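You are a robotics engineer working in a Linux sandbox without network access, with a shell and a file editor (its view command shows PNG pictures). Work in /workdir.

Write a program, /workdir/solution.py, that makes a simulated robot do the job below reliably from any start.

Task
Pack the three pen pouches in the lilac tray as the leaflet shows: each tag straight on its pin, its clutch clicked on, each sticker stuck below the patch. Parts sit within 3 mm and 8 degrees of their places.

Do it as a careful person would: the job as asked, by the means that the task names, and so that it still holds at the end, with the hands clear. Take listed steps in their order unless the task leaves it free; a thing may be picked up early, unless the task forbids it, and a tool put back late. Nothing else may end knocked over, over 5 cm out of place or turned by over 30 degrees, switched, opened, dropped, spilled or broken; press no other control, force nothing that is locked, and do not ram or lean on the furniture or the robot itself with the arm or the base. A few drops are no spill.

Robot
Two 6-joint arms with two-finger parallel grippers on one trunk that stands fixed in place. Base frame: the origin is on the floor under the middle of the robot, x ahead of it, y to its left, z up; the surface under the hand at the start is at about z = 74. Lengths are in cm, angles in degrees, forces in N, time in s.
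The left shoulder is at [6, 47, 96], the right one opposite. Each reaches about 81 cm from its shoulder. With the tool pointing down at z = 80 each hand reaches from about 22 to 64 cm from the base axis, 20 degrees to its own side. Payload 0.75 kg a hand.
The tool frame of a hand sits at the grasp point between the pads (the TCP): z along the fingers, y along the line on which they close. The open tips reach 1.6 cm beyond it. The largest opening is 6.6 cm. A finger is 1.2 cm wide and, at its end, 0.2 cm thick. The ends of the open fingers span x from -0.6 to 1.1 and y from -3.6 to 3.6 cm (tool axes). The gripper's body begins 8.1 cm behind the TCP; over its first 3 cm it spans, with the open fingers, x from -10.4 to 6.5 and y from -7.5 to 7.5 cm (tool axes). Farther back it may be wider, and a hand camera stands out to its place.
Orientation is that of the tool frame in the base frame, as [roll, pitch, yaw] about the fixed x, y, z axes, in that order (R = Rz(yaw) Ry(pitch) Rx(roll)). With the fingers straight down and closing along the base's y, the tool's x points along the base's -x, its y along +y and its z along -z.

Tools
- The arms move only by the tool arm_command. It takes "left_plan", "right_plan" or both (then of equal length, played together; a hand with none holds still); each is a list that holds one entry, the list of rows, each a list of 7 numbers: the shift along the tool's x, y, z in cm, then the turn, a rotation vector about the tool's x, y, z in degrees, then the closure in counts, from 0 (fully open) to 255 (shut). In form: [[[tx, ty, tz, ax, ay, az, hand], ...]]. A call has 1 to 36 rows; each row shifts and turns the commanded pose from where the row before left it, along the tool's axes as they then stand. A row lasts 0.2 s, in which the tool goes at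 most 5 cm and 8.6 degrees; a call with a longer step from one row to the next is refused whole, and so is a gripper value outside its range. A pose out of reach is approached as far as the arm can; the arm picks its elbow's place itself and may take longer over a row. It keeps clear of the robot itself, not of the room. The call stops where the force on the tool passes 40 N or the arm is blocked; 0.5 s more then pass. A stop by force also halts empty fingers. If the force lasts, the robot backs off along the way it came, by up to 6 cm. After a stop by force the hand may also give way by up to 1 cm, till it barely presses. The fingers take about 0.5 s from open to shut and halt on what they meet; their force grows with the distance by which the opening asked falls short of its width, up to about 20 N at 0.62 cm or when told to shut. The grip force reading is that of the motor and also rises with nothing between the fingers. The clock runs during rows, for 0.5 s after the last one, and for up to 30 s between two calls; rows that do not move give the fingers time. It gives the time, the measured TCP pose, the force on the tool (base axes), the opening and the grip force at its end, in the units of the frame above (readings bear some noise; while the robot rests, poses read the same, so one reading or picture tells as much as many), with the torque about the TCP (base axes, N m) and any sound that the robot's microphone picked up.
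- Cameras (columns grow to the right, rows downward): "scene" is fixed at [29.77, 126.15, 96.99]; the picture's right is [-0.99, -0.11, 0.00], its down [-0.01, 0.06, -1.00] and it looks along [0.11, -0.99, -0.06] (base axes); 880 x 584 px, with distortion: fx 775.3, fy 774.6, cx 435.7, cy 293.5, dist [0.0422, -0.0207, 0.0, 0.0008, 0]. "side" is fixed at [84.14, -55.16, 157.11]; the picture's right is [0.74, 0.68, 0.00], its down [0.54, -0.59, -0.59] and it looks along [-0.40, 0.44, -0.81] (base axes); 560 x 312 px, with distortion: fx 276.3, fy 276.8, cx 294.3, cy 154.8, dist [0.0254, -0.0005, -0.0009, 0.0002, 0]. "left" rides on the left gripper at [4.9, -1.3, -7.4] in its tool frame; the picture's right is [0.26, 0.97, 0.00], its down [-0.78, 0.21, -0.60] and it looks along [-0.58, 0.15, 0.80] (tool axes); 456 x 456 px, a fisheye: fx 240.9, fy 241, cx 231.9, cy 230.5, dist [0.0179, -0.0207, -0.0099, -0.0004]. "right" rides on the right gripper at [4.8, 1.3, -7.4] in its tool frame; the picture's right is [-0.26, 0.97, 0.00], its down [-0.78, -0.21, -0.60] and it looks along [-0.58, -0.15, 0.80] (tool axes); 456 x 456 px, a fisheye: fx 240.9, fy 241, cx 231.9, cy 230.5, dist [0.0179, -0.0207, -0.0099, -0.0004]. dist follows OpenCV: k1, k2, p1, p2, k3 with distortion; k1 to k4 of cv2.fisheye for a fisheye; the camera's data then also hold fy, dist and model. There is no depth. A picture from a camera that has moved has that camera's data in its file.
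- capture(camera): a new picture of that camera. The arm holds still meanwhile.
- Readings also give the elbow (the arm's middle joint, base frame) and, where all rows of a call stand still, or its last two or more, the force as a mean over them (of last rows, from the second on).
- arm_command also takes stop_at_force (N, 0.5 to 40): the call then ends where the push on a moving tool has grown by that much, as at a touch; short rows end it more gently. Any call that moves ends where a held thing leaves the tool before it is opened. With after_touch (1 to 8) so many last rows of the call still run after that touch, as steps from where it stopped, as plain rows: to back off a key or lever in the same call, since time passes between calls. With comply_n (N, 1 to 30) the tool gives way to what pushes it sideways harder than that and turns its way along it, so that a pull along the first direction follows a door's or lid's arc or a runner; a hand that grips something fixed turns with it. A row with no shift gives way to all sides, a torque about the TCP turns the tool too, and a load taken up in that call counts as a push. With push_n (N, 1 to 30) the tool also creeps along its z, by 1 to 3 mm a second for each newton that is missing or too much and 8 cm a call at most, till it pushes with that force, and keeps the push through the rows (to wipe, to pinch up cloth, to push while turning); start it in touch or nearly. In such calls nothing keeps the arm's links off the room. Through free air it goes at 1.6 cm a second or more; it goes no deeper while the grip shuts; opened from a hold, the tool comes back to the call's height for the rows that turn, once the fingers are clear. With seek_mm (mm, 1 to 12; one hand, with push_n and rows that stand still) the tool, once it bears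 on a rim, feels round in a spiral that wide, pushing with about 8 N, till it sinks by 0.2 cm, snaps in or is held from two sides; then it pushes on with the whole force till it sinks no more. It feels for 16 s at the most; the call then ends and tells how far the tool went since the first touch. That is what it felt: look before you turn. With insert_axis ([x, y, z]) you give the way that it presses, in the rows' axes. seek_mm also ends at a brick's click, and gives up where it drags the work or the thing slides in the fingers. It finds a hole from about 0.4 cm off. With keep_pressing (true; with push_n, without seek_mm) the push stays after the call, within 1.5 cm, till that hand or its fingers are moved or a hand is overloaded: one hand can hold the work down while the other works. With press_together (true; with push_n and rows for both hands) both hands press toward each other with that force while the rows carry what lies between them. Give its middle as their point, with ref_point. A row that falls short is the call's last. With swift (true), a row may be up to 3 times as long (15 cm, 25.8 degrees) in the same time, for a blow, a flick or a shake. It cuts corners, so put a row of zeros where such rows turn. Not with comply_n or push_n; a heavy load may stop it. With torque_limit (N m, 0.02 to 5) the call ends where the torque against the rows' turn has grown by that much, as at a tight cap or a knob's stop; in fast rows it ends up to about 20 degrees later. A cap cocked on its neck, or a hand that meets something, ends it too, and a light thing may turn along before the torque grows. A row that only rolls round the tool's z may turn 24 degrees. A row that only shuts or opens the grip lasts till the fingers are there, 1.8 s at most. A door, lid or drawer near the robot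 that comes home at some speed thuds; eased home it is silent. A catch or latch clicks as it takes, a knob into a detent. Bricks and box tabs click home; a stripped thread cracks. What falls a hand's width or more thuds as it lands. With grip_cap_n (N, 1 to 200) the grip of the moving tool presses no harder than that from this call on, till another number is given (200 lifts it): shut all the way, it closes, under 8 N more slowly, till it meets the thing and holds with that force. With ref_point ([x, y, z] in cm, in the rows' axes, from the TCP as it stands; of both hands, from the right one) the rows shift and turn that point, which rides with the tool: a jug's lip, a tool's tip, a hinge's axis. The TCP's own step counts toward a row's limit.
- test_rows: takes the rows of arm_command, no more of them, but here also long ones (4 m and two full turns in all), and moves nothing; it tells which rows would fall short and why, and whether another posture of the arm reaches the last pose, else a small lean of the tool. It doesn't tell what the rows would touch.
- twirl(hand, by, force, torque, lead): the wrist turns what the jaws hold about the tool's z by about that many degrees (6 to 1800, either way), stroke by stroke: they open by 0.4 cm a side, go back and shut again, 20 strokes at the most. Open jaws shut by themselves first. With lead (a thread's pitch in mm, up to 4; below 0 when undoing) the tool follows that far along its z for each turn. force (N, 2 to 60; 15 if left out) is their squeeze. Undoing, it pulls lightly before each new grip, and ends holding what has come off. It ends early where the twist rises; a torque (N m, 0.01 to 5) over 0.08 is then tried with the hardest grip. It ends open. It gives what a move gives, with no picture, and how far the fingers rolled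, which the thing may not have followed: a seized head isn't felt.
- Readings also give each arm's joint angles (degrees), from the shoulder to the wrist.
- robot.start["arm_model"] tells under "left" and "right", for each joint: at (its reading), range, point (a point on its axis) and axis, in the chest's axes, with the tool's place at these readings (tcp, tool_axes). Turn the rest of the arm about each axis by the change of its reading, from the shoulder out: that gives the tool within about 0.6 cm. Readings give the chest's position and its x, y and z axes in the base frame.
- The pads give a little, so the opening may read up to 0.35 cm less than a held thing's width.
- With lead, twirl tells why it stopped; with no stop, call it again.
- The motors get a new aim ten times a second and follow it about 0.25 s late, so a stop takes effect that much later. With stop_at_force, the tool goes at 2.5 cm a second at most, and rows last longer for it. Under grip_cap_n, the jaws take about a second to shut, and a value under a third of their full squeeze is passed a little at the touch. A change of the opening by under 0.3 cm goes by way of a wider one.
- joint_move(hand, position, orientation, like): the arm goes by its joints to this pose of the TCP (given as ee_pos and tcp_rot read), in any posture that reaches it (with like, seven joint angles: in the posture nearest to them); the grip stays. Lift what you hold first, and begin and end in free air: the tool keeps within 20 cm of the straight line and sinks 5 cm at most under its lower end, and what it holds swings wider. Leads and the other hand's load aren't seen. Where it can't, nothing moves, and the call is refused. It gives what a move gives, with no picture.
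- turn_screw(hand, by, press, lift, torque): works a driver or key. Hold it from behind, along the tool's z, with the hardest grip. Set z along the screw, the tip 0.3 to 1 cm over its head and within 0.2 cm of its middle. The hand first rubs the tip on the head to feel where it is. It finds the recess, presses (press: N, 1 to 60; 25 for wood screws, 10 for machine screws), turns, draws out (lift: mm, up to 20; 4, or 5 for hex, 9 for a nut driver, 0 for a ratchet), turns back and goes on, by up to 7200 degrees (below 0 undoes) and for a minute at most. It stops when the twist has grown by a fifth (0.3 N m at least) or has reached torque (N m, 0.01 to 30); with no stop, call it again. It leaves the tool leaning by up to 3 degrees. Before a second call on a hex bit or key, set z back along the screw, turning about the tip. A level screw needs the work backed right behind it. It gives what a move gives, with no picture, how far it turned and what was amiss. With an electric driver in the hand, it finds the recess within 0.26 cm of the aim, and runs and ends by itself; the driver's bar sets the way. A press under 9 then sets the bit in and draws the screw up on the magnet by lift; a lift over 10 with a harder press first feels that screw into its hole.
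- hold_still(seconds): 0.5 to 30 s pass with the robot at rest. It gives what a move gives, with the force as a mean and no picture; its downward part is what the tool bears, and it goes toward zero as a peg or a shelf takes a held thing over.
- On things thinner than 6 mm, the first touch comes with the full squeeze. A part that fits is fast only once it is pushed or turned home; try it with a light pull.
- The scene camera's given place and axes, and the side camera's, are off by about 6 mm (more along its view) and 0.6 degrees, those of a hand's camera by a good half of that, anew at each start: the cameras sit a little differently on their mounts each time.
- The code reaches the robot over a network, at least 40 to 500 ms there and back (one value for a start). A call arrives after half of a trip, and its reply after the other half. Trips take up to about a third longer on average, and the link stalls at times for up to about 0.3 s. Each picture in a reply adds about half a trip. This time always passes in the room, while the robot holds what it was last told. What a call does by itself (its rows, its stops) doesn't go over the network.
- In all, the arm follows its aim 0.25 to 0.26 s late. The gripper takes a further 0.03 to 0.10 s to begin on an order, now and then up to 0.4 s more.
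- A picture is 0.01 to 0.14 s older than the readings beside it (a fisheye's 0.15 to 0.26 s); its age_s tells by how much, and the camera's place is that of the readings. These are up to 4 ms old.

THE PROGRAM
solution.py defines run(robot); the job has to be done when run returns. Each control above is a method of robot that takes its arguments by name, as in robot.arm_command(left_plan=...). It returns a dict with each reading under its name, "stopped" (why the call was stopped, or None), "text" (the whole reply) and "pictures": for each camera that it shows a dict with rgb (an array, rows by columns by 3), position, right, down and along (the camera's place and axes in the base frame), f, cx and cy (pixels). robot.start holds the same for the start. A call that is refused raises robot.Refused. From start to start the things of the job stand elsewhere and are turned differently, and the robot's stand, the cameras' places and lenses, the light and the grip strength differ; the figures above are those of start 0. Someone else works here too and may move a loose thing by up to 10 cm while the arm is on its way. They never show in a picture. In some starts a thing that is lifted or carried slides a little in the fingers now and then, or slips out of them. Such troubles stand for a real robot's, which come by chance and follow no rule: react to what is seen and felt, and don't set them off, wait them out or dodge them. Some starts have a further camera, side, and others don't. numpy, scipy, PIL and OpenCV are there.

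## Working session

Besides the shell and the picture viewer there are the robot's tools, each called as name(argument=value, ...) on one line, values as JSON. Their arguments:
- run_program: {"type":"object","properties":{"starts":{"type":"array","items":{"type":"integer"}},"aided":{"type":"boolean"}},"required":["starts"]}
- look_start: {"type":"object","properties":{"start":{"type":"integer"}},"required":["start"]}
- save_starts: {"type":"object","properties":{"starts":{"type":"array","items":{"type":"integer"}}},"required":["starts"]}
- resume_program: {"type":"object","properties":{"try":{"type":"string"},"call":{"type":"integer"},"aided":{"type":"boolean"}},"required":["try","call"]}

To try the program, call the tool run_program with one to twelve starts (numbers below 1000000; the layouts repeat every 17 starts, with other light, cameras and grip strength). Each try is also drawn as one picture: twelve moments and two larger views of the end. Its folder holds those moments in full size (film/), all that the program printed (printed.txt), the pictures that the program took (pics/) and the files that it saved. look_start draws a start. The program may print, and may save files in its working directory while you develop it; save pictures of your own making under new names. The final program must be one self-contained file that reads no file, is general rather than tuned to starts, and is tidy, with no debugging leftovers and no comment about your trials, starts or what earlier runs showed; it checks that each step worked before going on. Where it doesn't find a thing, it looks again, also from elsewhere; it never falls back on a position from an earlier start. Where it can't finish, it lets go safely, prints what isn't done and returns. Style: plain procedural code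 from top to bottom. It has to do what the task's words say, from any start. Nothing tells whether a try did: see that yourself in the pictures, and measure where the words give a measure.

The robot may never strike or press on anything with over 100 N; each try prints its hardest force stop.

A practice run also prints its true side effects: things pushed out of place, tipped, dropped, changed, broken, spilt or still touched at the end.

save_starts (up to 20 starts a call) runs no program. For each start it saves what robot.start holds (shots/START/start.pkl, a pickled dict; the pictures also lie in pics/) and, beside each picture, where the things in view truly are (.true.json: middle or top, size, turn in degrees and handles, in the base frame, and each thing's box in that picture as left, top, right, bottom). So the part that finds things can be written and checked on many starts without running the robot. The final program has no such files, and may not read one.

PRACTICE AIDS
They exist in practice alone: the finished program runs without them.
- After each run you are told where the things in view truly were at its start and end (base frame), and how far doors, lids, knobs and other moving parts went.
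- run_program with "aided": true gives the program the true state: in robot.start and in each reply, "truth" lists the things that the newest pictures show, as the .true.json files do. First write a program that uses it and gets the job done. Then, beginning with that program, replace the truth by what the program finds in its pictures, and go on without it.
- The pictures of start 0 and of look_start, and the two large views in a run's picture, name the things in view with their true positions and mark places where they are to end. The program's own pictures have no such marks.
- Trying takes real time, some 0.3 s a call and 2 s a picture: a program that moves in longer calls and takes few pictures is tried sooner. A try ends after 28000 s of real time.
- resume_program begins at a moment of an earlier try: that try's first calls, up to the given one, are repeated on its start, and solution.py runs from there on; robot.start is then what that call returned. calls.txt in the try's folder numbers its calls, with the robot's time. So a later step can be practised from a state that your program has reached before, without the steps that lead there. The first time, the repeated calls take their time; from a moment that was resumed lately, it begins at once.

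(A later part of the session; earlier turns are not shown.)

```bash
cd /workdir && cat src/40_camera.py src/45_edges.py src/48_fingers.py src/49_room.py
```

```text
# ---------------------------------------------------------------- cameras

def stated_camera(picture):
    u, _, vt = np.linalg.svd(np.array([picture["right"], picture["down"], picture["along"]], float).T)
    return frame(picture["position"], u @ vt)


def view_of(arm, picture):
    arm.q = sharpened(arm, arm.q, stated_camera(picture) @ inverse(arm.mount), 0.0002)
    rgb = picture["rgb"].astype(np.float32)
    red, green, blue = np.moveaxis(255 * (rgb / 255) ** 1.9, 2, 0).copy()
    view = SimpleNamespace(arm=arm, q=arm.q.copy(), pose=camera_pose(arm), tips=arm.tips, opening=arm.opening,
                           rgb=rgb, grey=(red + green + blue) / 3, green=green, yellow=(red + green) / 2 - 3 * blue,
                           focal=np.array([picture["f"], picture["fy"]]),
                           centre=np.array([picture["cx"], picture["cy"]]), dist=picture["dist"])
    rows, columns = np.indices(rgb.shape[:2])
    view.clear = np.float32(np.hypot(columns - view.centre[0], rows - view.centre[1]) < 1.02 * view.focal[0])
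    view.clear[:3] = view.clear[-3:] = view.clear[:, :3] = view.clear[:, -3:] = 0
    view.lens = view.clear.copy()
    mask_fingers(view)
    return view


def look(arm):
    return view_of(arm, arm.robot.capture(camera=arm.hand)["pictures"][arm.hand])


def altered(view, **changes):
    return SimpleNamespace(**{**vars(view), **changes})


def stretch(view, angle):
    k, square = view.dist, angle * angle
    return 1 + square * (k[0] + square * (k[1] + square * (k[2] + square * k[3])))


def project(view, points):
    """The pixels of world points; those beyond the lens's rim land far outside the picture."""
    local = (np.asarray(points, float) - view.pose[:3, 3]) @ view.pose[:3, :3]
    radius = np.hypot(local[..., :1], local[..., 1:2]) + 1e-9
    angle = np.arctan2(radius, local[..., 2:])
    return view.centre + view.focal * local[..., :2] / radius * np.where(angle < 1.2, angle * stretch(view, angle), 9)


def rays(view, pixels):
    flat = (np.asarray(pixels, float) - view.centre) / view.focal
    radius = angle = np.linalg.norm(flat, axis=-1, keepdims=True) + 1e-9
    for _ in range(8):
        angle = radius / stretch(view, angle)
    return np.concatenate([flat / radius * np.sin(angle), np.cos(angle)], axis=-1) @ view.pose[:3, :3].T


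def on_level(view, pixels, height):
    """Where the rays of these pixels meet a level plane."""
    along = rays(view, pixels)
    return view.pose[:3, 3] + along * (height - view.pose[2, 3]) / np.minimum(along[..., 2:], -0.02)


def sample(image, pixels):
    pixels = np.asarray(pixels, np.float32)
    grid = pixels if pixels.ndim == 3 else pixels.reshape(-1, 1, 2)
    return cv2.remap(image, grid, None, cv2.INTER_LINEAR).reshape(pixels.shape[:-1] + image.shape[2:])


def lattice(half_x, half_y, cell):
    x, y = np.meshgrid(*(np.arange(-round(half / cell), round(half / cell) + 1) * cell for half in (half_x, half_y)),
                       indexing="ij")
    return np.stack([x, y, 0 * x], axis=-1)


def plan_view(view, pose, half_x, half_y, cell):
    """The picture laid flat on the x-y plane of a pose: its colours, where they count, and the places."""
    places = apply(pose, lattice(half_x, half_y, cell))
    pixels = project(view, places)
    return sample(view.rgb, pixels), sample(view.clear, pixels) > 0.9, places


def blurred(image, width):
    return cv2.GaussianBlur(image.astype(np.float32), (0, 0), width)


# ---------------------------------------------------------------- fitting outlines

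def outline(corners, spacing, sign=1):
    """Rows of point and direction along a closed line; the side to the left is the brighter for sign 1."""
    corners = np.asarray(corners, float)
    loop = np.vstack([corners, corners[:1]])
    length = np.r_[0, np.cumsum(np.linalg.norm(np.diff(loop, axis=0), axis=1))]
    count = max(8, round(length[-1] / spacing))
    marks = (np.arange(count) + 0.5) * length[-1] / count
    behind, points, ahead = (np.stack([np.interp(marks + lead, length, column) for column in loop.T], axis=1)
                             for lead in (-0.02, 0, 0.02))
    return np.hstack([points, sign * (ahead - behind) / np.linalg.norm(ahead - behind, axis=1, keepdims=True)])


def circle(x, y, z, radius):
    angles = np.linspace(0, 2 * np.pi, 72, endpoint=False)
    return np.stack([x + radius * np.cos(angles), y + radius * np.sin(angles), z + 0 * angles], axis=1)


def oblong(x, y, z, half_x, half_y, radius):
    """A rectangle with round corners, counter-clockwise."""
    points = circle(0, 0, 0, radius)
    signs = np.repeat([(1, 1, 0), (-1, 1, 0), (-1, -1, 0), (1, -1, 0)], 18, axis=0)
    return points + signs * (half_x - radius, half_y - radius, 0) + (x, y, z)


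def find_edges(view, image, pose, edges, reach, least):
    """For each model edge: the nearest fitting step in the image, its normal, and whether there is one."""
    points = apply(pose, edges[:, :3])
    pixels = project(view, points)
    along = project(view, points + 0.01 * edges[:, 3:] @ pose[:3, :3].T) - pixels
    normals = np.stack([along[:, 1], -along[:, 0]], axis=1) / (np.linalg.norm(along, axis=1, keepdims=True) + 1e-12)
    steps = np.arange(-reach - 1.5, reach + 1.51, 0.5)
    profile = sample(image, pixels[:, None] + steps[:, None] * normals[:, None])
    rise, steps = profile[:, 4:] - profile[:, :-4], steps[2:-2]
    peaks = (rise[:, 1:-1] >= rise[:, :-2]) & (rise[:, 1:-1] > rise[:, 2:])
    best = np.argmax(rise[:, 1:-1] * peaks * np.exp(-0.7 * (steps[1:-1] / reach) ** 2), axis=1)
    rows = np.arange(len(edges))
    before, top, after = (rise[rows, best + k] for k in range(3))
    offsets = steps[best + 1] + np.clip(0.25 * (after - before) / np.maximum(2 * top - before - after, 1e-6), -0.25, 0.25)
    targets = pixels + offsets[:, None] * normals
    visible = sample(view.clear, pixels) > 0.9
    return targets, normals, visible & peaks[rows, best] & (top > least), visible


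def fit_outline(view, image, pose, edges, spread, reaches=(6, 3, 2), least=10):
    """Lay a model's edges on those of an image.

    spread says how far the pose may be off along and about its own axes.  The answer holds the pose,
    its covariance, the share of edges in view, the share of those found in place and their mean miss.
    """
    spread, six = np.asarray(spread, float) + 1e-6, np.zeros(6)
    for reach in reaches:
        targets, normals, found, visible = find_edges(view, image, pose @ twist(six), edges, reach, least)
        for softness in (reach / 2, reach / 3, reach / 5):
            misses = [np.sum((project(view, apply(pose @ twist(six + step), edges[:, :3])) - targets) * normals, axis=1)
                      for step in np.vstack([np.zeros(6), np.eye(6) * 1e-4])]
            slope = (np.array(misses[1:]) - misses[0]).T / 1e-4
            weights = found / (1 + (misses[0] / softness) ** 2) ** 2 / 0.5 ** 2
            covariance = np.linalg.inv((slope.T * weights) @ slope + np.diag(spread ** -2))
            six -= covariance @ ((slope.T * weights) @ misses[0] + six / spread ** 2)
    good = found & (np.abs(misses[0]) < 0.9)
    return SimpleNamespace(pose=pose @ twist(six), covariance=covariance, seen=visible.mean(),
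                           share=good.sum() / max(visible.sum(), 1), good=good, visible=visible,
                           miss=np.where(found, np.minimum(np.abs(misses[0]), 2), 2)[visible].sum() / max(visible.sum(), 1))


def seek_outline(view, image, pose, edges, reach, yaws=(0,), cell=0.06, step=20):
    """Slide a flat model over the x-y plane of a pose: the best poses first, each with its share of edges."""
    rim = int(np.abs(edges[:, :2]).max() * 1.42 / cell) + 1
    half = np.round(np.broadcast_to(reach, 2) / cell).astype(int)
    pixels = project(view, apply(pose, lattice(*(half + rim) * cell, cell)))
    slopes = np.array(np.gradient(blurred(sample(image, pixels), 1.2))) * 3 * (sample(view.clear, pixels) > 0.9)
    slopes /= np.hypot(step, np.hypot(*slopes))
    scores = []
    for yaw in yaws:
        kernels = np.zeros((2, 2 * rim + 1, 2 * rim + 1), np.float32)
        i, j, _ = np.round(edges[:, :3] @ about_z(yaw).T / cell).astype(int).T + rim
        for kernel, normal in zip(kernels, (edges[:, 3:] @ about_z(yaw + np.pi / 2).T).T):
            np.add.at(kernel, (i, j), normal / len(edges))
        scores.append(sum(cv2.matchTemplate(np.float32(slope), kernel, cv2.TM_CCORR) for slope, kernel in zip(slopes, kernels)))
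    best = np.max(scores, axis=0)
    peaks = np.argwhere((best == cv2.dilate(best, np.ones((rim, rim)))) & (best > 0.1))
    found = [(best[i, j], pose @ level([*(np.array([i, j]) - half) * cell, 0], yaws[np.argmax([s[i, j] for s in scores])]))
             for i, j in peaks]
    return sorted(found, key=lambda each: -each[0])


def silhouette(view, pose, hull, spacing, sign=1):
    """The outline of a convex body as this view sees it; the body is the brighter side for sign 1."""
    local = apply(inverse(view.pose) @ pose, hull)
    order = cv2.convexHull(np.float32(local[:, :2] / np.maximum(local[:, 2:], 0.5)), clockwise=True, returnPoints=False)
    return outline(hull[order[:, 0]], spacing, sign)


# ---------------------------------------------------------------- fingers

FULL_OPENING = 6.6
# Cross-sections of a finger from its tip back: z, far and near x, inner and outer y.
FINGER_SECTIONS = np.array([(0, -0.49, 0.49, -0.02, 0.17), (-3.5, -1.75, 1.19, 0.33, 1.71),
                            (-5.2, -2.3, 2.0, 0.5, 3.6), (-6.5, -2.7, 2.7, 0.6, 4.0), (-9.7, -2.7, 2.7, 0.8, 4.0)])


def finger_corners(opening):
    """The corners of both fingers' cross-sections in the fingertips' frame: finger, section, corner."""
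    return np.array([[[(x, side * (opening / 2 + y), z) for x in (far, near) for y in (inner, outer)]
                      for z, far, near, inner, outer in FINGER_SECTIONS] for side in (1, -1)])


def finger_edges(opening):
    rows = []
    for side, (tip, middle, *_) in zip((1, -1), finger_corners(opening)):
        for a, b, first, last in ((middle[0], tip[0], 0, 0.9), (tip[0], tip[2], 0.2, 0.8), (tip[3], middle[3], 0.07, 0.7)):
            rows += [np.r_[a + part * (b - a), side * (b - a)] for part in np.linspace(first, last, 12)]
    return np.array(rows)


def mask_out(view, points, margin=2):
    """Mark what lies behind the convex hull of some world points as hidden."""
    local = (points - view.pose[:3, 3]) @ view.pose[:3, :3]
    local[:, 2] = np.maximum(local[:, 2], 0.3 * np.hypot(local[:, 0], local[:, 1]))
    hull = cv2.convexHull((local[:, :2] / local[:, 2:]).astype(np.float32))[:, 0]
    hull = np.vstack([np.linspace(a, b, 12) for a, b in zip(hull, np.roll(hull, -1, axis=0))])
    angle = np.arctan(np.linalg.norm(hull, axis=1, keepdims=True)) + 1e-9
    pixels = np.int32(np.round(view.centre + view.focal * hull / np.tan(angle) * angle * stretch(view, angle)))
    cv2.fillPoly(view.clear, [pixels], 0)
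    cv2.polylines(view.clear, [pixels], True, 0, 2 * margin + 1)


def mask_fingers(view):
    tip = view.pose @ view.tips
    for sections in finger_corners(view.opening):
        for pair in zip(sections[:-1], sections[1:]):
            mask_out(view, apply(tip, np.vstack(pair)))


def locate_fingers(arm, views):
    """Measure where the open fingertips lie before the hand's camera."""
    guess = inverse(arm.mount @ twist(arm.errors[MOUNT])) @ frame(FINGERTIP)
    shifts = []
    for view in views:
        bare = altered(view, pose=np.eye(4), clear=view.lens)
        fit = fit_outline(bare, view.grey, guess, finger_edges(FULL_OPENING), [0.5] * 3 + [0.003] * 3, (12, 8, 4, 2))
        if fit.share > 0.75:
            shifts.append(six_of(inverse(guess) @ fit.pose))
    arm.tips = guess @ twist(np.median(shifts, axis=0) if shifts else np.zeros(6))
    arm.fingers_seen = bool(shifts)


# ---------------------------------------------------------------- keeping clear

TABLE, BOARD, RAIL, POCKET_FLOOR = -2.5, -1.6, -0.4, -1.2      # heights over the tray's top
WORK_AREA = np.array([(-19, -50), (22, 50)])                   # the part of the table on which things may lie
LEAFLET_FOOT, LEAFLET_LEAN, SIDE_WALL = 17.0, 30 * DEG, -53.0
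SAFE_HEIGHT = 6.5                                              # nothing on the table reaches up to here
TRAY_HALF = (9.8, 12.3)
# The tray's pocket floors, ribs, sides and ends: middle of the top and half sizes.
TRAY_PARTS = ([((0, 0, POCKET_FLOOR), TRAY_HALF)] + [((0, y, 0), (9.8, 1.25)) for y in (4, -4)]
              + [((0, y, 0), (9.8, 0.8)) for y in (11.5, -11.5)] + [((x, 0, 0), (0.7, 12.3)) for x in (9.1, -9.1)])
# Points on the gripper's body, its motor, its camera and the wrist, in the fingertips' frame.
BODY_POINTS = np.vstack([[(x, y, z) for x in np.linspace(-10.75, 6.15, 9) for y in np.linspace(-7.5, 7.5, 8) for z in (-9.7, -12.7)],
                         [(x, y, z) for x, z in ((-12.5, -13.5), (6.2, -8.2), (3, -7.5), (5, -22), (-5, -22))
                          for y in (-3.2, -1.6, 0, 1.6, 3.2)]])


def block(pose, half):
    """An obstacle: all that lies under a rectangle in the x-y plane of a pose."""
    return SimpleNamespace(top=pose[2, 3], half=np.array([*half, 0]), into=inverse(pose))


def blocks_of(job, things):
    """The table, the board, the tray, the rails and these things as obstacles."""
    blocks = [block(level((0, 0, TABLE)), (999, 999)), block(level((-0.8, 0, BOARD)), (12, 39))] + job.rails
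    blocks += [block(job.tray @ frame(place), half) for place, half in TRAY_PARTS]
    for thing in things:
        pose = level(thing.pose[:3, 3]) if thing.kind is CLUTCH else thing.pose
        blocks += [block(pose @ frame(place), half) for place, half in thing.kind.parts]
    return blocks


def heights(blocks, points):
    """The height of the topmost obstacle at each point."""
    return np.max([np.where((np.abs(apply(each.into, points)) < each.half)[..., :2].all(axis=-1), each.top, TABLE)
                   for each in blocks], axis=0)


def clearance(blocks, points):
    """How far points stay from some obstacles."""
    least = 99
    for each in blocks:
        local = apply(each.into, points)
        local[:, :2] = np.abs(local[:, :2])
        least = min(least, (local - each.half).max(axis=1).min())
    return least


def finger_points(opening):
    corners = finger_corners(opening)
    return np.vstack([np.linspace(corners[:, k], corners[:, k + 1], count).reshape(-1, 3) for k, count in enumerate((9, 3, 3))])


def body_clearance(job, blocks, tip):
    """How far the gripper's body stays from obstacles, from the leaning leaflet and from the wall at the table's end."""
    points = apply(tip, BODY_POINTS)
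    x, y, z = points.T
    wall = min(SIDE_WALL, apply(job.arms["right"].base, job.arms["right"].shoulder)[1] - 15)
    return min(clearance(blocks, points), (LEAFLET_FOOT + (z - TABLE) * np.tan(LEAFLET_LEAN) - x).min() + 1, (y - wall).min())


def is_clear(job, arm, tip, margin):
    """Whether the hand, with what it carries, keeps a margin all round at this pose."""
    blocks = blocks_of(job, job.things)
    return (clearance(blocks, apply(tip, np.vstack([finger_points(arm.opening), *arm.load]))) > margin
            and body_clearance(job, blocks, tip) > margin)


def travel(job, arm, tip):
    """Go up, across and down to a pose in free air, with the other arm out of the way."""
    if job.working not in (arm, None):
        park(job, job.working)
    job.working, here = arm, frame(place_of(arm), arm.meant)
    if apart(here, tip) < 9 and np.linalg.norm(turn_between(here, tip)) < 20 * DEG:
        corners = [raised(pose, max(here[2, 3], tip[2, 3] + 0.5) - pose[2, 3]) for pose in (here, tip)]
        if all(is_clear(job, arm, frame(place, arm.meant), 0.8) for place in np.linspace(*np.array(corners)[:, :3, 3], 5)):
            return go(arm, *corners, tip, step=2)
    points = np.vstack([BODY_POINTS, finger_points(arm.opening), *arm.load])
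    lifts = [max(0, SAFE_HEIGHT + 0.5 - apply(pose, points)[:, 2].min()) for pose in (here, tip)]
    ways = []
    for more, draw in ((0, 0), (2, 0), (5, 0), (10, 0), (6, 7), (14, 14)):
        corners = [shifted(pose, about_z(heading(arm, pose[:3, 3])) @ (-draw, 0, lift + more)) for pose, lift in zip((here, tip), lifts)]
        across = [tip_pose(arm, q) for q in np.linspace(*joints_for(arm, np.array(corners)), 14)[1:-1]]
        room = min(min(apply(pose, points)[:, 2].min() - SAFE_HEIGHT, body_clearance(job, [], pose)) for pose in across)
        ways.append((room, [raised(here, lifts[0]), *corners, raised(tip, lifts[1]), tip]))
        if room > 0:
            break
    return go(arm, *max(ways, key=lambda way: way[0])[1])


def park(job, arm):
    job.working = None
    travel(job, arm, pointing(apply(arm.base, arm.shoulder + (22, 0, 2))))
    job.working = None


def look_at(job, place, distance, swing=0):
    """A picture of a place, from open fingertips that point at it from about that far away."""
    options = []
    for arm, turn, pitch, more in product(job.arms.values(), (0, -30, 30), range(0, 56, 11), (0, 4, 8, 14, 22)):
        tip = backed(pointing(place, heading(arm, place) + (turn + swing) * DEG, pitch * DEG), distance + more)
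        options.append((strain(arm, tip) + (pitch / 25) ** 2 + abs(turn) / 40 + more / 3 + (arm is not job.working), arm, tip))
    options.sort(key=lambda option: option[0])
    _, arm, tip = next((option for option in options if is_clear(job, *option[1:], 3)), options[0])
    travel(job, arm, tip)
    if arm.closure:
        set_fingers(arm, FULL_OPENING)
    return look(arm)


def viewpoint(job, arm, tip, marks, lift):
    """A pose near tip, turned like it and higher by lift or more, from which the hand's camera sees the marks."""
    view = altered(arm.view, pose=inverse(arm.tips), tips=arm.tips, opening=arm.opening, clear=arm.view.lens.copy())
    mask_fingers(view)
    for points in arm.load:
        mask_out(view, points)
    shifts = np.array(list(product((0, -2, 2, -4, -6), (0, -2, 2, -4, 4), (0, 1.5, 3, 5, 8))))
    poses = np.array([shifted(tip, shift + (0, 0, lift)) for shift in shifts])
    hidden = [np.mean(sample(view.clear, project(view, apply(inverse(pose), marks))) < 0.9) for pose in poses]
    costs = np.linalg.norm(shifts, axis=1) / 4 + 15 * np.array(hidden) + strain(arm, poses) / 2
    return next((pose for pose in poses[np.argsort(costs)] if is_clear(job, arm, pose, 1.2)), raised(tip, lift + 5))
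```

```bash
cd /workdir && cat src/50_tray.py src/60_things.py
```

```text
# ---------------------------------------------------------------- the tray and the arms' calibration

TRAY_HOLES = np.array([(1.8 * k, y, 0) for y in (4, -4) for k in range(-4, 5)])
HOLE_EDGES = np.vstack([outline(circle(*hole, 0.425), 0.33, -1) for hole in TRAY_HOLES])
TRAY_EDGES = np.vstack([HOLE_EDGES, outline(oblong(0, 0, 0, *TRAY_HALF, 1.2), 0.8)])


def search_tray(view, near, reach):
    """The pose at which the two rows of dark holes fit best within reach of a place, or None."""
    cell = 0.12
    rgb, valid, places = plan_view(view, level(near), reach + 10, reach + 10, cell)
    light = np.log(rgb.mean(axis=2) + 10)
    dark = np.clip(blurred(light, 0.6 / cell) - blurred(light, 0.25 / cell), -0.05, 0.1) * valid
    dark *= blurred(rgb[..., 2] - rgb[..., 1], 0.8 / cell) > -8
    dark = blurred(dark, 0.15 / cell)
    between = np.array([(1.8 * k + 0.9, y, 0) for y in (4, -4) for k in range(-4, 4)])
    beyond = np.array([(x, y, 0) for x in (9, -9) for y in (4, -4)])
    marks = np.vstack([TRAY_HOLES, between, beyond])
    signs = np.repeat([1, -1, -1], [len(TRAY_HOLES), len(between), len(beyond)])
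    size, rim, best = len(dark), round(10 / cell), (0, None)
    for yaw in np.arange(-10, 10.1, 2) * DEG:
        for scale in (0.9, 0.95, 1, 1.05, 1.1):
            offsets = np.round(scale * marks @ about_z(yaw).T / cell).astype(int).clip(-rim, rim) + rim
            score = sum(sign * dark[i:size - 2 * rim + i, j:size - 2 * rim + j] for sign, (i, j, _) in zip(signs, offsets))
            i, j = np.unravel_index(np.argmax(score), score.shape)
            if score[i, j] > best[0]:
                eye = view.pose[:3, 3]
                best = score[i, j], level(eye + (places[i + rim, j + rim] - eye) / scale, yaw)
    return best[1]


def fit_tray(view, guess):
    """The tray's pose near a guess, if both its holes and its rim are found there."""
    spread, fits = [1, 1, 1, 0.08, 0.08, 0.08], []
    for slip in (0, -1.8, 1.8, -3.6, 3.6):
        fit = fit_outline(view, view.grey, guess @ frame((slip, 0, 0)), HOLE_EDGES, spread, (4, 3, 2))
        fits.append(fit_outline(view, view.grey, fit.pose, TRAY_EDGES, spread, (4, 2, 2)))
    fit = max(fits, key=lambda fit: fit.good.sum())
    rim = slice(len(HOLE_EDGES), None)
    return fit if fit.seen > 0.55 and fit.share > 0.7 and fit.good[rim].sum() > 0.7 * fit.visible[rim].sum() > 20 else None


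def add_sighting(view, fit):
    doubt = 4 * fit.covariance + np.diag([0.03] * 3 + [0.07 * DEG] * 3) ** 2
    view.arm.sightings.append((view.q, inverse(view.pose) @ fit.pose, np.linalg.inv(np.linalg.cholesky(doubt))))
    refit(view.arm)
    view.pose = camera_pose(view.arm, view.q)


def refit(arm):
    """Choose the arm's errors so that its views agree on where the tray and its own fingertips are."""
    def misses(errors):
        fingers = ((arm.mount @ twist(errors[MOUNT]) @ arm.tips)[:3, 3] - FINGERTIP) / 0.04
        return np.concatenate([errors / ERROR_SPREAD, fingers * arm.fingers_seen]
                              + [weight @ six_of(camera_pose(arm, q, errors) @ seen) for q, seen, weight in arm.sightings])

    arm.errors = least_squares(misses, arm.errors, loss="soft_l1", f_scale=2, x_scale=ERROR_SPREAD, max_nfev=15).x
    if not arm.fingers_seen:
        arm.tips = inverse(arm.mount @ twist(arm.errors[MOUNT])) @ frame(FINGERTIP)


def find_tray(job):
    """Look over the table till the tray is seen, and put the world's origin on it."""
    arm = job.arms["right"]
    for place in np.array([(0, 0, 0), (-2, -16, 0), (-2, 14, 0), (6, -8, 0), (-10, 0, 0)]):
        travel(job, arm, backed(pointing(place, heading(arm, place) / 2, 25 * DEG), 18))
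        view = look(arm)
        guess = search_tray(view, place, 18)
        fit = None if guess is None else fit_tray(view, guess)
        if fit:
            for each in job.arms.values():
                each.base = shifted(each.base, -fit.pose[:3, 3] * (1, 1, 0))
            return True
    return False


def calibrate(job, arm, count=8):
    """Look at the tray from postures that differ as much as they can."""
    choices, views = [], []
    for yaw, pitch, roll in product(range(-75, 76, 25), range(0, 61, 15), (-20, 0, 20)):
        axes = pointing(ORIGIN, yaw * DEG, pitch * DEG) @ frame(rotation=about_x(roll * DEG))
        for distance in range(11, 40, 2):
            tip = backed(axes, distance)
            if tip[2, 3] > 9 and strain(arm, tip) < 2:
                choices.append((tip, distance))
                break
    nearest = min(distance for _, distance in choices)
    tips = [tip for tip, distance in choices if distance <= nearest + 7]
    joints = np.array([joints_for(arm, tip) for tip in tips]) * (2, 2, 2, 1, 1, 0.5)
    gaps = -np.linalg.norm(joints - joints.mean(axis=0), axis=1)
    for attempt in range(2 * count):
        pick = np.argmax(gaps)
        spans = np.linalg.norm(joints - joints[pick], axis=1)
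        gaps = np.minimum(gaps, spans) if attempt else spans
        travel(job, arm, tips[pick])
        view = look(arm)
        guess = search_tray(view, ORIGIN, 6) if len(arm.sightings) < 4 else np.eye(4)
        fit = None if guess is None else fit_tray(view, guess)
        if fit:
            add_sighting(view, fit)
        views.append(view)
        if len(arm.sightings) >= count:
            break
    locate_fingers(arm, views)
    refit(arm)
    return len(arm.sightings) >= 3


# ---------------------------------------------------------------- the things' shapes

# A pouch's, tag's or sticker's frame lies in the middle of its top, with x toward the pin or the hole.
# A clutch's frame lies in its middle, with z toward its dome.
POCKETS = {"red": -8.0, "blue": 0.0, "black": 8.0}
POUCH_HALF, POUCH_HEIGHT, PIN_HEIGHT = (8.25, 2.6), 3.2, 0.92
PIN_AT, PATCH_AT, STICKER_AT = 6.2, -0.4, -5.1
HOLE_AT, TAG_THICKNESS, STICKER_THICKNESS = 1.28, 0.1, 0.3
FOOT = np.array([0, 0, -0.65])

POUCH_HULL = np.vstack([oblong(0, 0, z, POUCH_HALF[0] - inset, POUCH_HALF[1] - inset, 1.5 - inset)[1::3]
                        for inset, drop in ((0.7, 0), (0.43, 0.05), (0.2, 0.2), (0.05, 0.43), (0, 0.7))
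                        for z in (-drop, drop - POUCH_HEIGHT)])
TAG_HULL = np.vstack([oblong(0, 0, z, 2.73, 2.43, 0.9)[1::3] for z in (0, -TAG_THICKNESS)])
STICKER_HULL = np.vstack([circle(0, 0, z, 1.7)[::2] for z in (-0.03, -STICKER_THICKNESS)])
CLUTCH_HULL = np.vstack([circle(*FOOT, 0.75)] + [circle(0, 0, 0.65 - 0.2 * part ** 2, 0.75 * part) for part in (0.3, 0.6, 0.8, 1)])


def free_arcs(discs, spacing, sign, holes=()):
    """The outline of a union of discs, without what lies in the holes."""
    rows = np.vstack([outline(circle(x, y, 0, radius), spacing, sign) for x, y, radius in discs])
    for x, y, radius in (*discs, *holes):
        rows = rows[np.hypot(rows[:, 0] - x, rows[:, 1] - y) > radius - 0.01]
    return rows


def both_edges(lines, half_width):
    """The two edges of dark lines."""
    across = half_width * lines[:, 3:] @ about_z(np.pi / 2).T
    return np.vstack([np.hstack([lines[:, :3] + sign * across, sign * lines[:, 3:]]) for sign in (1, -1)])


def leaf_lines():
    """The lines round a tag's four leaves."""
    leaf = np.vstack([(1.2, 0.56, 0), circle(2.03, 1.09, 0, 0.52)[np.r_[54:72, 0:18]],
                      circle(1.53, 1.75, 0, 0.52)[np.r_[70:72, 0:35]], (0.86, 1.15, 0)])
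    lines = np.vstack([outline(leaf * (sx, sy, 1), 0.2, sx * sy) for sx in (1, -1) for sy in (1, -1)])
    return lines[np.hypot(lines[:, 0], lines[:, 1]) > 1.8]


PATCH_EDGES = outline(oblong(PATCH_AT, 0, 0, 1.75, 1.75, 0.02), 0.2)
DISC_EDGES = free_arcs([(0, 0, 1.58)], 0.14, -1)
MOON, MOON_BITE = (0.22, 0.06, 0.73), (0.42, -0.28, 0.62)
TAG_PRINT = np.vstack([free_arcs([(0, 0, 1.6)], 0.14, -1, [(HOLE_AT, 0, 0.45)]),
                       free_arcs([MOON], 0.12, 1, [(*MOON_BITE[:2], 0.72)]),
                       [row for row in free_arcs([MOON_BITE], 0.12, -1) if np.hypot(*(row[:2] - MOON[:2])) < 0.6]])
TAG_EDGES = np.vstack([both_edges(leaf_lines(), 0.05), TAG_PRINT])
STICKER_RINGS = np.vstack([free_arcs([(0, 0, 0.92)], 0.14, 1), free_arcs([(0, 0, 1.56)], 0.14, -1)])


# ---------------------------------------------------------------- seeing the things

def fit_patch(view, guess, reach=1.0, tilt=0.005):
    """A pouch's pose from its white patch alone."""
    seeds = seek_outline(view, view.green, guess, PATCH_EDGES, reach, np.arange(-8, 9, 4) * DEG)
    fits = [fit_outline(view, view.green, seed, PATCH_EDGES, [0.5, 0.5, 0.5, tilt, tilt, 0.1], (5, 3, 2, 2)) for _, seed in seeds[:2]]
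    fits = [fit for fit in fits if fit.share > 0.7 and fit.seen * fit.share > 0.5]
    return max(fits, key=lambda fit: fit.good.sum()).pose if fits else None


def top_colours(view, pose):
    """The colours that show of a pouch's top beside its patch, and those of the patch."""
    return [np.vstack([rgb[valid] for rgb, valid, _ in (plan_view(view, pose @ frame((x, 0, 0)), *half, 0.2) for x in places)])
            for places, half in (((4.5, -4.9), (2.5, 1.7)), ((PATCH_AT,), (1.5, 1.5)))]


def fit_whole_pouch(view, seed, turns):
    """A pouch's pose round a patch; the body's outline tells which way it lies."""
    spread = [0.5, 0.5, 0.8, 0.15, 0.1, 0.1]
    patch = fit_outline(view, view.green, seed, PATCH_EDGES, spread, (4, 3, 2))
    if patch.share < 0.6 or patch.seen < 0.6:
        return None
    fits = []
    for turn in turns:
        pose = patch.pose @ level((PATCH_AT, 0, 0), turn * DEG) @ frame((-PATCH_AT, 0, 0))
        for reaches in ((5, 3), (3, 2)):
            edges = np.vstack([PATCH_EDGES, silhouette(view, pose, POUCH_HULL, 0.3, -1)])
            fit = fit_outline(view, view.green, pose, edges, spread, reaches, 5)
            pose = fit.pose
        fits.append(fit)
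    fit, body = max(fits, key=lambda fit: fit.good.sum()), slice(len(PATCH_EDGES), None)
    top, white = top_colours(view, fit.pose)
    sound = (fit.good[:len(PATCH_EDGES)].mean() > 0.5 and fit.good[body].sum() > 0.5 * fit.visible[body].sum() > 25
             and len(top) > 400 and len(white) > 60 and np.median(top[:, 1]) < 0.6 * np.percentile(white[:, 1], 75))
    return fit.pose if sound and tilt_of(fit.pose) < 40 * DEG else None


def see_pouch(job, view, guess):
    seeds = seek_outline(view, view.green, guess, PATCH_EDGES, 2.5, np.arange(-20, 21, 5) * DEG, 0.08)
    return fit_whole_pouch(view, seeds[0][1], (0, 180)) if seeds else None


def colour_of(view, pose):
    """A pouch's colour, from the least glaring parts of its top held against the white of its patch."""
    top, white = top_colours(view, pose)
    red, _, blue = (np.median(top[np.argsort(top[:, 1])[:len(top) // 2]], axis=0) + 15) / np.percentile(white, 75, axis=0)
    return "red" if red > 1.35 * blue else "blue" if blue > 1.35 * red else "black"


def see_tag(job, view, guess):
    fits = []
    for _, seed in seek_outline(view, view.grey, guess, TAG_PRINT, 1.5, np.arange(-42, 43, 6) * DEG)[:1]:
        for _ in range(2):
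            rough = fit_outline(view, view.grey, seed, TAG_PRINT, [0.5, 0.5, 0.6, 0.2, 0.25, 0.15], (6, 4, 2), 5)
            seeds = seek_outline(view, view.grey, rough.pose, TAG_EDGES, 0.2, np.arange(-9, 10, 3) * DEG)
            seed = seeds[0][1] if seeds else rough.pose
            fits.append(fit_outline(view, view.grey, seed, TAG_EDGES, [0.3, 0.3, 0.3, 0.1, 0.1, 0.1], (4, 2, 2), 5))
            seed = fits[-1].pose
    fits = [fit for fit in fits if fit.share > 0.72 and fit.seen > 0.55]
    return min(fits, key=lambda fit: fit.miss).pose if fits else None


def ring_profile(view, pose, radii):
    """The brightness round a sticker, degree by degree, less its mean."""
    angles = np.arange(360) * DEG
    pixels = project(view, apply(pose, np.multiply.outer(radii, np.stack([np.cos(angles), np.sin(angles), 0 * angles], axis=1))))
    light, valid = np.log(sample(view.grey, pixels) + 5).mean(axis=0), sample(view.clear, pixels).min(axis=0) > 0.9
    return (light - light[valid].sum() / max(valid.sum(), 1)) * valid


def see_sticker(job, view, guess):
    """A sticker's pose; its eight spokes give the turn nearest to the guess.  Under glare only its rim shows."""
    for _, seed in seek_outline(view, view.grey, guess, STICKER_RINGS, 1.5)[:2]:
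        fit = fit_outline(view, view.grey, seed, STICKER_RINGS, [0.5, 0.5, 0.5, 0.1, 0.1, 0], (4, 3, 2, 2), 5)
        if fit.share > 0.75 and fit.seen > 0.6:
            spokes = -ring_profile(view, fit.pose, np.linspace(0.35, 0.62, 5)) @ np.exp(8j * np.arange(360) * DEG)
            return fit.pose @ level(ORIGIN, np.angle(spokes) / 8)
    rim = silhouette(view, guess, STICKER_HULL, 0.14)
    for _, seed in seek_outline(view, view.grey, guess, rim, 1.0)[:1]:
        fit = fit_outline(view, view.grey, seed, rim, [0.5, 0.5, 0.2, 0.02, 0.02, 0], (4, 3, 2))
        glare = plan_view(view, fit.pose, 1, 1, 0.1)[0].mean(axis=2)
        if fit.share > 0.55 and fit.seen > 0.6 and np.median(glare) > 215:
            return fit.pose
    return None


def fit_clutch(view, pose, spread, rounds=((8, 4), (3, 2))):
    bare = altered(view, clear=view.lens)
    for reaches in rounds:
        fit = fit_outline(bare, view.yellow, pose, silhouette(view, pose, CLUTCH_HULL, 0.08), spread, reaches, 1.5)
        pose = fit.pose
    return fit


def clutch_pose(place, tilt, yaw=0.0):
    """A clutch whose dome is tipped from upright by tilt toward the heading yaw."""
    return frame(place, about_z(yaw) @ about_y(tilt))


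def yellow_blobs(job, view):
    """The middles of the yellow things of a clutch's size."""
    red, green, blue = np.moveaxis(blurred(view.rgb, 0.8) + 1, 2, 0)
    mask = np.uint8((blue < 0.56 * green) & (green > 0.68 * red) & (green < 0.98 * red) & (green > 35) & (view.lens > 0))
    places, ground = [], blocks_of(job, []) + [block(pouch.pose, POUCH_HALF) for pouch in things_of(job, POUCH)]
    for contour in cv2.findContours(cv2.morphologyEx(mask, cv2.MORPH_CLOSE, np.ones((3, 3))), cv2.RETR_EXTERNAL, cv2.CHAIN_APPROX_NONE)[0]:
        if len(contour) < 12:
            continue
        moments = cv2.moments(cv2.convexHull(contour))
        if not moments["m00"]:
            continue
        middle = np.array([moments["m10"], moments["m01"]]) / moments["m00"]
        floors = sorted({each.top for each in ground}, reverse=True)
        options = np.array([on_level(view, middle, floor + 0.7) for floor in floors])
        place = options[np.argmin(np.abs(heights(ground, options) - floors) > 0.05)]
        width = view.focal[0] * 1.65 / np.linalg.norm(place - view.pose[:3, 3])
        sides = np.array(cv2.minAreaRect(contour)[1]) + 1
        if 0.6 * width < sides.min() and sides.max() < 1.6 * width and sample(view.clear, middle) > 0.9:
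            places.append(place)
    return places


def hole_contrast(view, pose):
    """How much darker the middle of a clutch's foot looks than the ring round it."""
    middle, ring = (sample(view.grey, project(view, apply(pose, circle(*FOOT, radius)))) for radius in (0.08, 0.47))
    return 1 - middle.mean() / (np.percentile(ring, 25) + 1)


def see_clutch(job, view, guess):
    """A clutch's pose near a guess: upright, upside down or on its side."""
    places = [place for place in yellow_blobs(job, view) if np.linalg.norm(place - guess[:3, 3]) < 3]
    if not places:
        return None
    place, options = min(places, key=lambda place: np.linalg.norm(place - guess[:3, 3])), []
    for tilt, yaw in [(0, 0), (180, 0)] + [(90, yaw) for yaw in range(0, 360, 30)]:
        middle = on_level(view, project(view, place), place[2] + (0.05 if tilt == 90 else -0.05))
        spread = [0.01, 0.3, 0.3, 0.25, 0.01, 0] if tilt == 90 else [0.3, 0.3, 0.01, 0.01, 0.01, 0]
        fit = fit_clutch(view, clutch_pose(middle, tilt * DEG, yaw * DEG), spread)
        sight = view.pose[:3, 3] - middle
        facing, hole = -fit.pose[:3, 2] @ sight / np.linalg.norm(sight), hole_contrast(view, fit.pose)
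        evidence = 0 if facing < 0.3 else 0.5 if hole < 0.25 else -0.5
        options.append((fit.miss + evidence - 0.1 * (fit.pose[:3, 2] @ guess[:3, 2] > 0.8), fit))
    fit = min(options, key=lambda option: option[0])[1]
    return fit.pose if fit.share > 0.45 else None


def spot_things(job, view):
    """The kind and pose of everything that a picture shows on the table."""
    eye = view.pose[:3, 3]
    reach = min(28, 1.5 * eye[2] + 3)
    found = [(CLUTCH, level(place)) for place in yellow_blobs(job, view)]
    for score, seed in seek_outline(view, view.green, level((*eye[:2], 1.4)), PATCH_EDGES, reach, np.arange(0, 90, 10) * DEG, 0.14)[:6]:
        if score > 0.4:
            found.append((POUCH, fit_whole_pouch(view, seed, (0, 90, 180, 270))))
    for score, seed in seek_outline(view, view.grey, level((*eye[:2], -0.3)), DISC_EDGES, reach, cell=0.12)[:12]:
        turned = seek_outline(view, view.grey, seed, TAG_PRINT, 0.3, np.arange(0, 360, 10) * DEG) if score > 0.4 else []
        for _, turned_seed in turned[:1]:
            tag = fit_outline(view, view.grey, turned_seed, TAG_PRINT, [0.5, 0.5, 0.8, 0.05, 0.05, 0.15], (3, 2), 5)
            sticker = fit_outline(view, view.grey, seed, STICKER_RINGS, [0.5, 0.5, 0.15, 0.05, 0.05, 0], (3, 2), 5)
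            kind, fit = (TAG, tag) if tag.share > sticker.share else (STICKER, sticker)
            if fit.share > 0.88 and fit.seen > 0.7:
                found.append((kind, fit.pose))
    return [(kind, pose) for kind, pose in found if pose is not None and TABLE - 1 < pose[2, 3] < 6
            and (WORK_AREA[0] - 3 < pose[:2, 3]).all() and (pose[:2, 3] < WORK_AREA[1] + 3).all()
            and np.hypot(*(pose[:2, 3] - eye[:2])) < 1.3 * reach]
```

```bash
cd /workdir && cat src/70_kinds.py src/75_scene.py src/80_plan.py
```

```text
# ---------------------------------------------------------------- how each kind of thing is handled

def edge_grip(depth, yaw, pitch):
    """Fingertips that reach depth below the middle of a thin thing and meet its edge squarely."""
    lean = abs(pitch)
    behind, ahead = np.array((11, 20) if pitch >= 0 else (20, 11)) * DEG
    first = -depth * np.tan(lean + behind)
    last = min(depth / np.tan(lean + 1e-3), 0.98 / np.cos(lean) - depth * np.tan(lean - ahead))
    along = np.sign(pitch) * (0.49 * np.cos(lean) - (first + last) / 2)
    return level(ORIGIN, yaw) @ pointing((along, 0, 0.49 * np.sin(lean) - depth), 0, pitch)


def new_kind(name, grips, **facts):
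    """hull, parts: its shape; grips: cost and fingertip pose in its frame; opening, width: the fingers' gap before
    and in the grip; lead: the point that is aimed; hover: the height for aiming; tolerance: how well it is aimed."""
    return SimpleNamespace(name=name, grip_costs=np.array([cost for cost, _ in grips]),
                           grips=np.array([grip for _, grip in grips]), **facts)


POUCH = new_kind(
    "pouch", [((x / 4) ** 2, pointing((x, 0, -1.4), yaw * DEG, pitch * DEG))
              for x, yaw, pitch in product((0, -2, 2, -4, 4), (0, 180), range(-30, 41, 10))],
    hull=POUCH_HULL, parts=[(ORIGIN, POUCH_HALF), ((PIN_AT, 0, PIN_HEIGHT), (0.2, 0.2))], see=see_pouch,
    opening=FULL_OPENING, width=(4.8, 5.5), lead=ORIGIN, hover=1.8, tolerance=0.11, turns=[0])
TAG = new_kind(
    "tag", [(0, raised(edge_grip(0.52, yaw * DEG, pitch * DEG), -0.05)) for yaw, pitch in product((0, 180), range(-30, 46, 5))]
    + [(4, pointing((0, 0, -TAG_THICKNESS), yaw * DEG)) for yaw in (0, 180)],
    hull=TAG_HULL, parts=[(ORIGIN, (2.7, 2.4))], see=see_tag,
    opening=5.4, width=(3.5, 4.4), lead=np.array([HOLE_AT, 0, 0]), hover=1.5, tolerance=0.06, turns=[0])
CLUTCH = new_kind(
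    "clutch", [(0, backed(pointing(ORIGIN, 0, pitch * DEG), -0.12)) for pitch in range(-180, 180, 10)],
    hull=CLUTCH_HULL, parts=[((0, 0, 0.7), (0.8, 0.8))], see=see_clutch,
    opening=3.2, width=(1.2, 1.65), lead=FOOT, hover=1.4, tolerance=0.045, turns=range(0, 360, 15))
STICKER = new_kind(
    "sticker", [((np.sin(yaw * DEG) / 0.6) ** 2, raised(edge_grip(0.18, yaw * DEG, pitch * DEG), -0.15))
                for yaw, pitch in product(range(-180, 180, 10), range(-20, 46, 5))],
    hull=STICKER_HULL, parts=[(ORIGIN, (1.7, 1.7))], see=see_sticker,
    opening=4.8, width=(2.95, 3.5), lead=ORIGIN, hover=0.9, tolerance=0.07, turns=[0])
KINDS = (POUCH, TAG, CLUTCH, STICKER)
MOUNTS = {"tag": level((PIN_AT - HOLE_AT, 0, TAG_THICKNESS)), "clutch": level((PIN_AT, 0, TAG_THICKNESS - FOOT[2])),
          "sticker": level((STICKER_AT, 0, STICKER_THICKNESS))}


# ---------------------------------------------------------------- what is known to lie where

def new_job(robot):
    arms = {hand: new_arm(robot, hand) for hand in HANDS}
    return SimpleNamespace(arms=arms, working=arms["left"], tray=np.eye(4), rails=[], things=[], hint=ORIGIN, searches=0)


def things_of(job, kind):
    return [thing for thing in job.things if thing.kind is kind]


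def others(job, thing):
    return [each for each in job.things if each is not thing]


def placed(job, kind, colour):
    """The thing of this kind that has been seen in its place on or as the pouch of this colour, or None."""
    return next((thing for thing in things_of(job, kind) if thing.home == colour), None)


def goal_of(job, kind, colour):
    if kind is POUCH:
        return job.tray @ frame((0, POCKETS[colour], POCKET_FLOOR + POUCH_HEIGHT))
    return placed(job, POUCH, colour).pose @ MOUNTS[kind.name]


def settled(pose):
    """A measured pose, made level where it nearly is."""
    return level(pose[:3, 3], yaw_of(pose)) if tilt_of(pose) < 5 * DEG else pose


def forget(job, thing, place):
    job.things, job.hint = others(job, thing), place


def note_things(job, view):
    """Add what a picture shows to what is known; a nearer sight replaces a farther one."""
    for kind, pose in spot_things(job, view):
        distance = np.linalg.norm(pose[:3, 3] - view.pose[:3, 3])
        thing = next((each for each in things_of(job, kind) if apart(each.pose, pose) < (2 if kind is CLUTCH else 3.3)), None)
        if thing is None:
            thing = SimpleNamespace(kind=kind, home=None, distance=np.inf, failures=0)
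            job.things.append(thing)
        if distance < thing.distance:
            thing.pose, thing.distance = settled(pose), distance
            thing.colour = colour_of(view, pose) if kind is POUCH else None


def all_known(job, kind):
    things = things_of(job, kind)
    return len({thing.colour for thing in things} if kind is POUCH else things) >= len(POCKETS)


def search(job, kinds):
    """Look over the table, starting where something was last missed, till all things of these kinds are known.

    Each search looks from other angles than the one before.
    """
    places = [np.array([x, y, BOARD]) for x in (-8, 10) for y in (-40, -22, 0, 22, 40)]
    swing, job.searches = (0, 25, -25)[job.searches % 3], job.searches + 1
    place = np.r_[np.clip(job.hint[:2], *WORK_AREA), BOARD]
    while not all(all_known(job, kind) for kind in kinds):
        note_things(job, look_at(job, place, 13, swing))
        if not places:
            break
        place = places.pop(int(np.argmin([np.linalg.norm(each - job.hint) + np.linalg.norm(each - place) for each in places])))


def note_rails(job):
    """The tags and the stickers start out on narrow rails, with their rims free on both sides."""
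    job.rails = [block(level((*thing.pose[:2, 3], RAIL)), (3.5, 1.0)) for thing in job.things if thing.kind in (TAG, STICKER)]


def sight_tray(job, view):
    """Measure the tray anew, as it may have been moved; the answer is the move, or None if it isn't made out."""
    view = altered(view, clear=view.clear.copy())
    for pouch in things_of(job, POUCH):
        mask_out(view, apply(pouch.pose, POUCH_HULL))
    fit = fit_outline(view, view.grey, job.tray, TRAY_EDGES, [0.5, 0.5, 0.1, 0.003, 0.003, 0.03], (5, 3, 2))
    if fit.share < 0.7 or fit.good.sum() < 30:
        guess = search_tray(view, job.tray[:3, 3], 12)
        fit = None if guess is None else fit_tray(view, guess)
    if fit is None:
        return None
    move = settled(fit.pose) @ inverse(job.tray)
    job.tray = move @ job.tray
    for thing in job.things:
        if thing.home:
            thing.pose = move @ thing.pose
    return move


def sight_pouch(view, pouch):
    """Measure a packed pouch anew by its patch; the answer is its move, or None if the patch isn't made out."""
    pose = fit_patch(view, pouch.pose)
    if pose is None:
        return None
    move, pouch.pose = settled(pose) @ inverse(pouch.pose), settled(pose)
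    return move


# ---------------------------------------------------------------- planning

HAND_OVER = 4.0                       # the cost of putting a thing down on its way, to take it anew


def variants(kind, poses):
    """The poses in which a thing would look the same."""
    return poses[..., None, :, :] @ np.array([level(ORIGIN, turn * DEG) for turn in kind.turns])


def holding_costs(job, kind, poses):
    """What it costs to hold a thing in each of these poses, with each grip and each arm."""
    up = np.einsum("...k,gkj->...gj", poses[..., 2, :3], kind.grips[:, :3, :3])
    pitch = np.arctan2(-up[..., 0], -up[..., 2]) / DEG
    usable = np.nonzero((-39 < pitch) & (pitch < 47) & (np.abs(up[..., 1]) < 0.22))
    tips = poses[usable[:-1]] @ kind.grips[usable[-1]]
    costs = np.full((*pitch.shape, len(job.arms)), np.inf)
    costs[usable] = np.transpose([strain(arm, tips) + ((pitch[usable] - 8) / 40) ** 2 for arm in job.arms.values()])
    return costs + kind.grip_costs[:, None] / 2


def crowding(job, thing, pose, grip, putting):
    """A cost for holding a thing in this pose among the others; endless where the hand doesn't fit."""
    blocks = blocks_of(job, others(job, thing))
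    points = apply(pose @ grip, np.vstack([finger_points(gap) for gap in (thing.kind.opening, thing.kind.width[0] + 0.3)]))
    fingers = clearance(blocks, points + (0, 0, 0.55))
    body = body_clearance(job, blocks_of(job, others(job, thing) + [altered(thing, pose=pose)]), pose @ grip)
    if fingers < 0 or body < 0.6 or not putting and clearance(blocks, points) < -0.15:
        return np.inf
    return 2 * max(0, 0.7 - fingers) + max(0, 2.5 - body) / 2


def cheapest_way(taking, putting, tolls):
    """The cheapest chain from site 0 of taking to site 0 of putting: its cost, and each leg's sites, grip and arm."""
    to_go = np.r_[0, np.full(len(tolls), np.inf)]
    for _ in range(4):
        onward = putting + to_go[:, None, None]
        totals = taking + onward.min(axis=0)
        to_go[1:] = totals[1:].min(axis=(1, 2)) + tolls
    legs, site = [], 0
    while np.isfinite(totals[0].min()) and (site or not legs):
        grip, arm = np.unravel_index(np.argmin(totals[site]), totals.shape[1:])
        legs.append((site, np.argmin(onward[:, grip, arm]), grip, arm))
        site = legs[-1][1]
    return totals[0].min(), legs


def plan(job, thing, goal, stages=()):
    """The first move of the cheapest way to take a thing to a goal.

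    Each stage is a pose in which the thing may be let go on the way and the pose in which it then lies.
    Only the holds of the best way so far are checked for room, till that way stays the best.
    """
    kind = thing.kind
    sites = np.array([[thing.pose] + [rest for _, rest in stages], [goal] + [end for end, _ in stages]])
    poses = variants(kind, sites)
    costs = holding_costs(job, kind, poses)
    best, checked = costs.min(axis=2), set()
    tolls = np.array([HAND_OVER + (apart(thing.pose, end) + apart(end, goal)) / 50 for end, _ in stages])
    for _ in range(500):
        cost, legs = cheapest_way(*best, tolls)
        if not legs:
            break
        holds = [(putting, site, np.argmin(costs[putting, site, :, grip, arm]), grip)
                 for *ends, grip, arm in legs for putting, site in enumerate(ends)]
        if checked.issuperset(holds):
            _, site, grip, arm = legs[0]
            return SimpleNamespace(thing=thing, arm=job.arms[HANDS[arm]], grip=kind.grips[grip], cost=cost, direct=site == 0,
                                   start=poses[holds[0][:3]], end=poses[holds[1][:3]],
                                   rest=sites[0, site] if site else poses[holds[1][:3]])
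        for hold in set(holds) - checked:
            costs[hold] += crowding(job, thing, poses[hold[:3]], kind.grips[hold[3]], hold[0])
            best[hold[:2]] = costs[hold[:2]].min(axis=0)
            checked.add(hold)
    return None


def free_spots(job, thing, half, yaws, spacing=2.5):
    """Level poses on the bare table or board with room for a rectangle."""
    blocks, spots = blocks_of(job, others(job, thing)), []
    places = lattice(15, 45, spacing).reshape(-1, 3) - (0.7, 0, 0)
    for yaw in yaws:
        points = places[:, None] + lattice(*half, 0.7).reshape(-1, 3) @ about_z(yaw * DEG).T
        ground = heights(blocks, points)
        free = ((np.ptp(ground, axis=1) < 0.05) & (ground[:, 0] < BOARD + 0.05)
                & (points[..., 0].min(axis=1) > WORK_AREA[0, 0]) & (points[..., 0].max(axis=1) < LEAFLET_FOOT - 2))
        spots += [level((x, y, z), yaw * DEG) for (x, y, _), z in zip(places[free], ground[free, 0])]
    return spots


def is_vacant(job, thing, pose, half, floor):
    return heights(blocks_of(job, others(job, thing)), apply(pose, lattice(*half, 0.7))).max() < floor + 0.05


def pouch_stages(job, pouch):
    """A pouch can wait in a free pocket, either way round, or on a bare spot."""
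    pockets = [goal_of(job, POUCH, colour) @ level(ORIGIN, yaw) for colour in POCKETS for yaw in (0, np.pi)]
    poses = ([pocket for pocket in pockets if is_vacant(job, pouch, pocket, (7.7, 2.1), POCKET_FLOOR)]
             + [raised(spot, POUCH_HEIGHT) for spot in free_spots(job, pouch, (9.1, 3.5), range(0, 360, 30))])
    return list(zip(poses, poses))


def tag_stages(job, tag):
    """A tag can wait where its notches stay free: on a rail, or across the gap between two packed pouches."""
    row = [placed(job, POUCH, colour) for colour in POCKETS]
    gaps = [(a.pose[:3, 3] + b.pose[:3, 3]) / 2 for a, b in zip(row[:-1], row[1:]) if a and b]
    poses = [level(gap + job.tray[:3, :3] @ (x, 0, TAG_THICKNESS), yaw_of(job.tray) + turn * DEG)
             for gap, x, turn in product(gaps, (-4.6, -3, -1.5), (90, -90))]
    poses += [raised(inverse(rail.into), TAG_THICKNESS) for rail in job.rails]
    poses = [pose for pose in poses if is_vacant(job, tag, pose, (2.8, 2.1), pose[2, 3] - 0.08)]
    return list(zip(poses, poses))


def clutch_stages(job, clutch):
    """A clutch can wait on a bare spot.  Let go 20 degrees short of lying or of standing, it falls the rest of the way."""
    stages = [(raised(spot, -FOOT[2]),) * 2 for spot in free_spots(job, clutch, (2.1, 2.1), [0])]
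    if tilt_of(clutch.pose) > 45 * DEG:
        lifts = {tilt: -apply(clutch_pose(ORIGIN, tilt * DEG), CLUTCH_HULL)[:, 2].min() for tilt in (0, 20, 90, 110)}
        for spot, yaw, tilts in product(free_spots(job, clutch, (2.8, 2.8), [0], 5), range(0, 360, 45), ((110, 90), (20, 0))):
            stages.append([clutch_pose(raised(spot, lifts[tilt])[:3, 3], tilt * DEG, yaw * DEG) for tilt in tilts])
    return stages


def plan_for(job, thing, colour):
    goal = goal_of(job, thing.kind, colour)
    if thing.kind is POUCH and (thing.colour != colour or not is_vacant(job, thing, goal, (7.7, 2.1), POCKET_FLOOR)):
        return None
    move = plan(job, thing, goal)
    stages = {"pouch": pouch_stages, "tag": tag_stages, "clutch": clutch_stages}.get(thing.kind.name)
    if stages and (move is None or move.cost > HAND_OVER + 2):
        move = plan(job, thing, goal, stages(job, thing))
    return move and altered(move, colour=colour if move.direct else None)


def open_places(job, kind):
    """The colours that are ready for a thing of this kind, those farthest from where such things lie first."""
    needs = {"pouch": [], "tag": [POUCH], "clutch": [POUCH, TAG], "sticker": [POUCH]}[kind.name]
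    colours = [colour for colour in POCKETS if not placed(job, kind, colour) and all(placed(job, need, colour) for need in needs)]
    loose = [thing.pose for thing in things_of(job, kind) if not thing.home]
    return sorted(colours, key=lambda colour: -sum(apart(pose, goal_of(job, kind, colour)) for pose in loose))


def next_move(job, kind):
    for colour in open_places(job, kind):
        moves = [plan_for(job, thing, colour) for thing in things_of(job, kind) if not thing.home and thing.failures < 4]
        if any(moves):
            return min(filter(None, moves), key=lambda move: move.cost + 2 * move.thing.failures)
    return None
```

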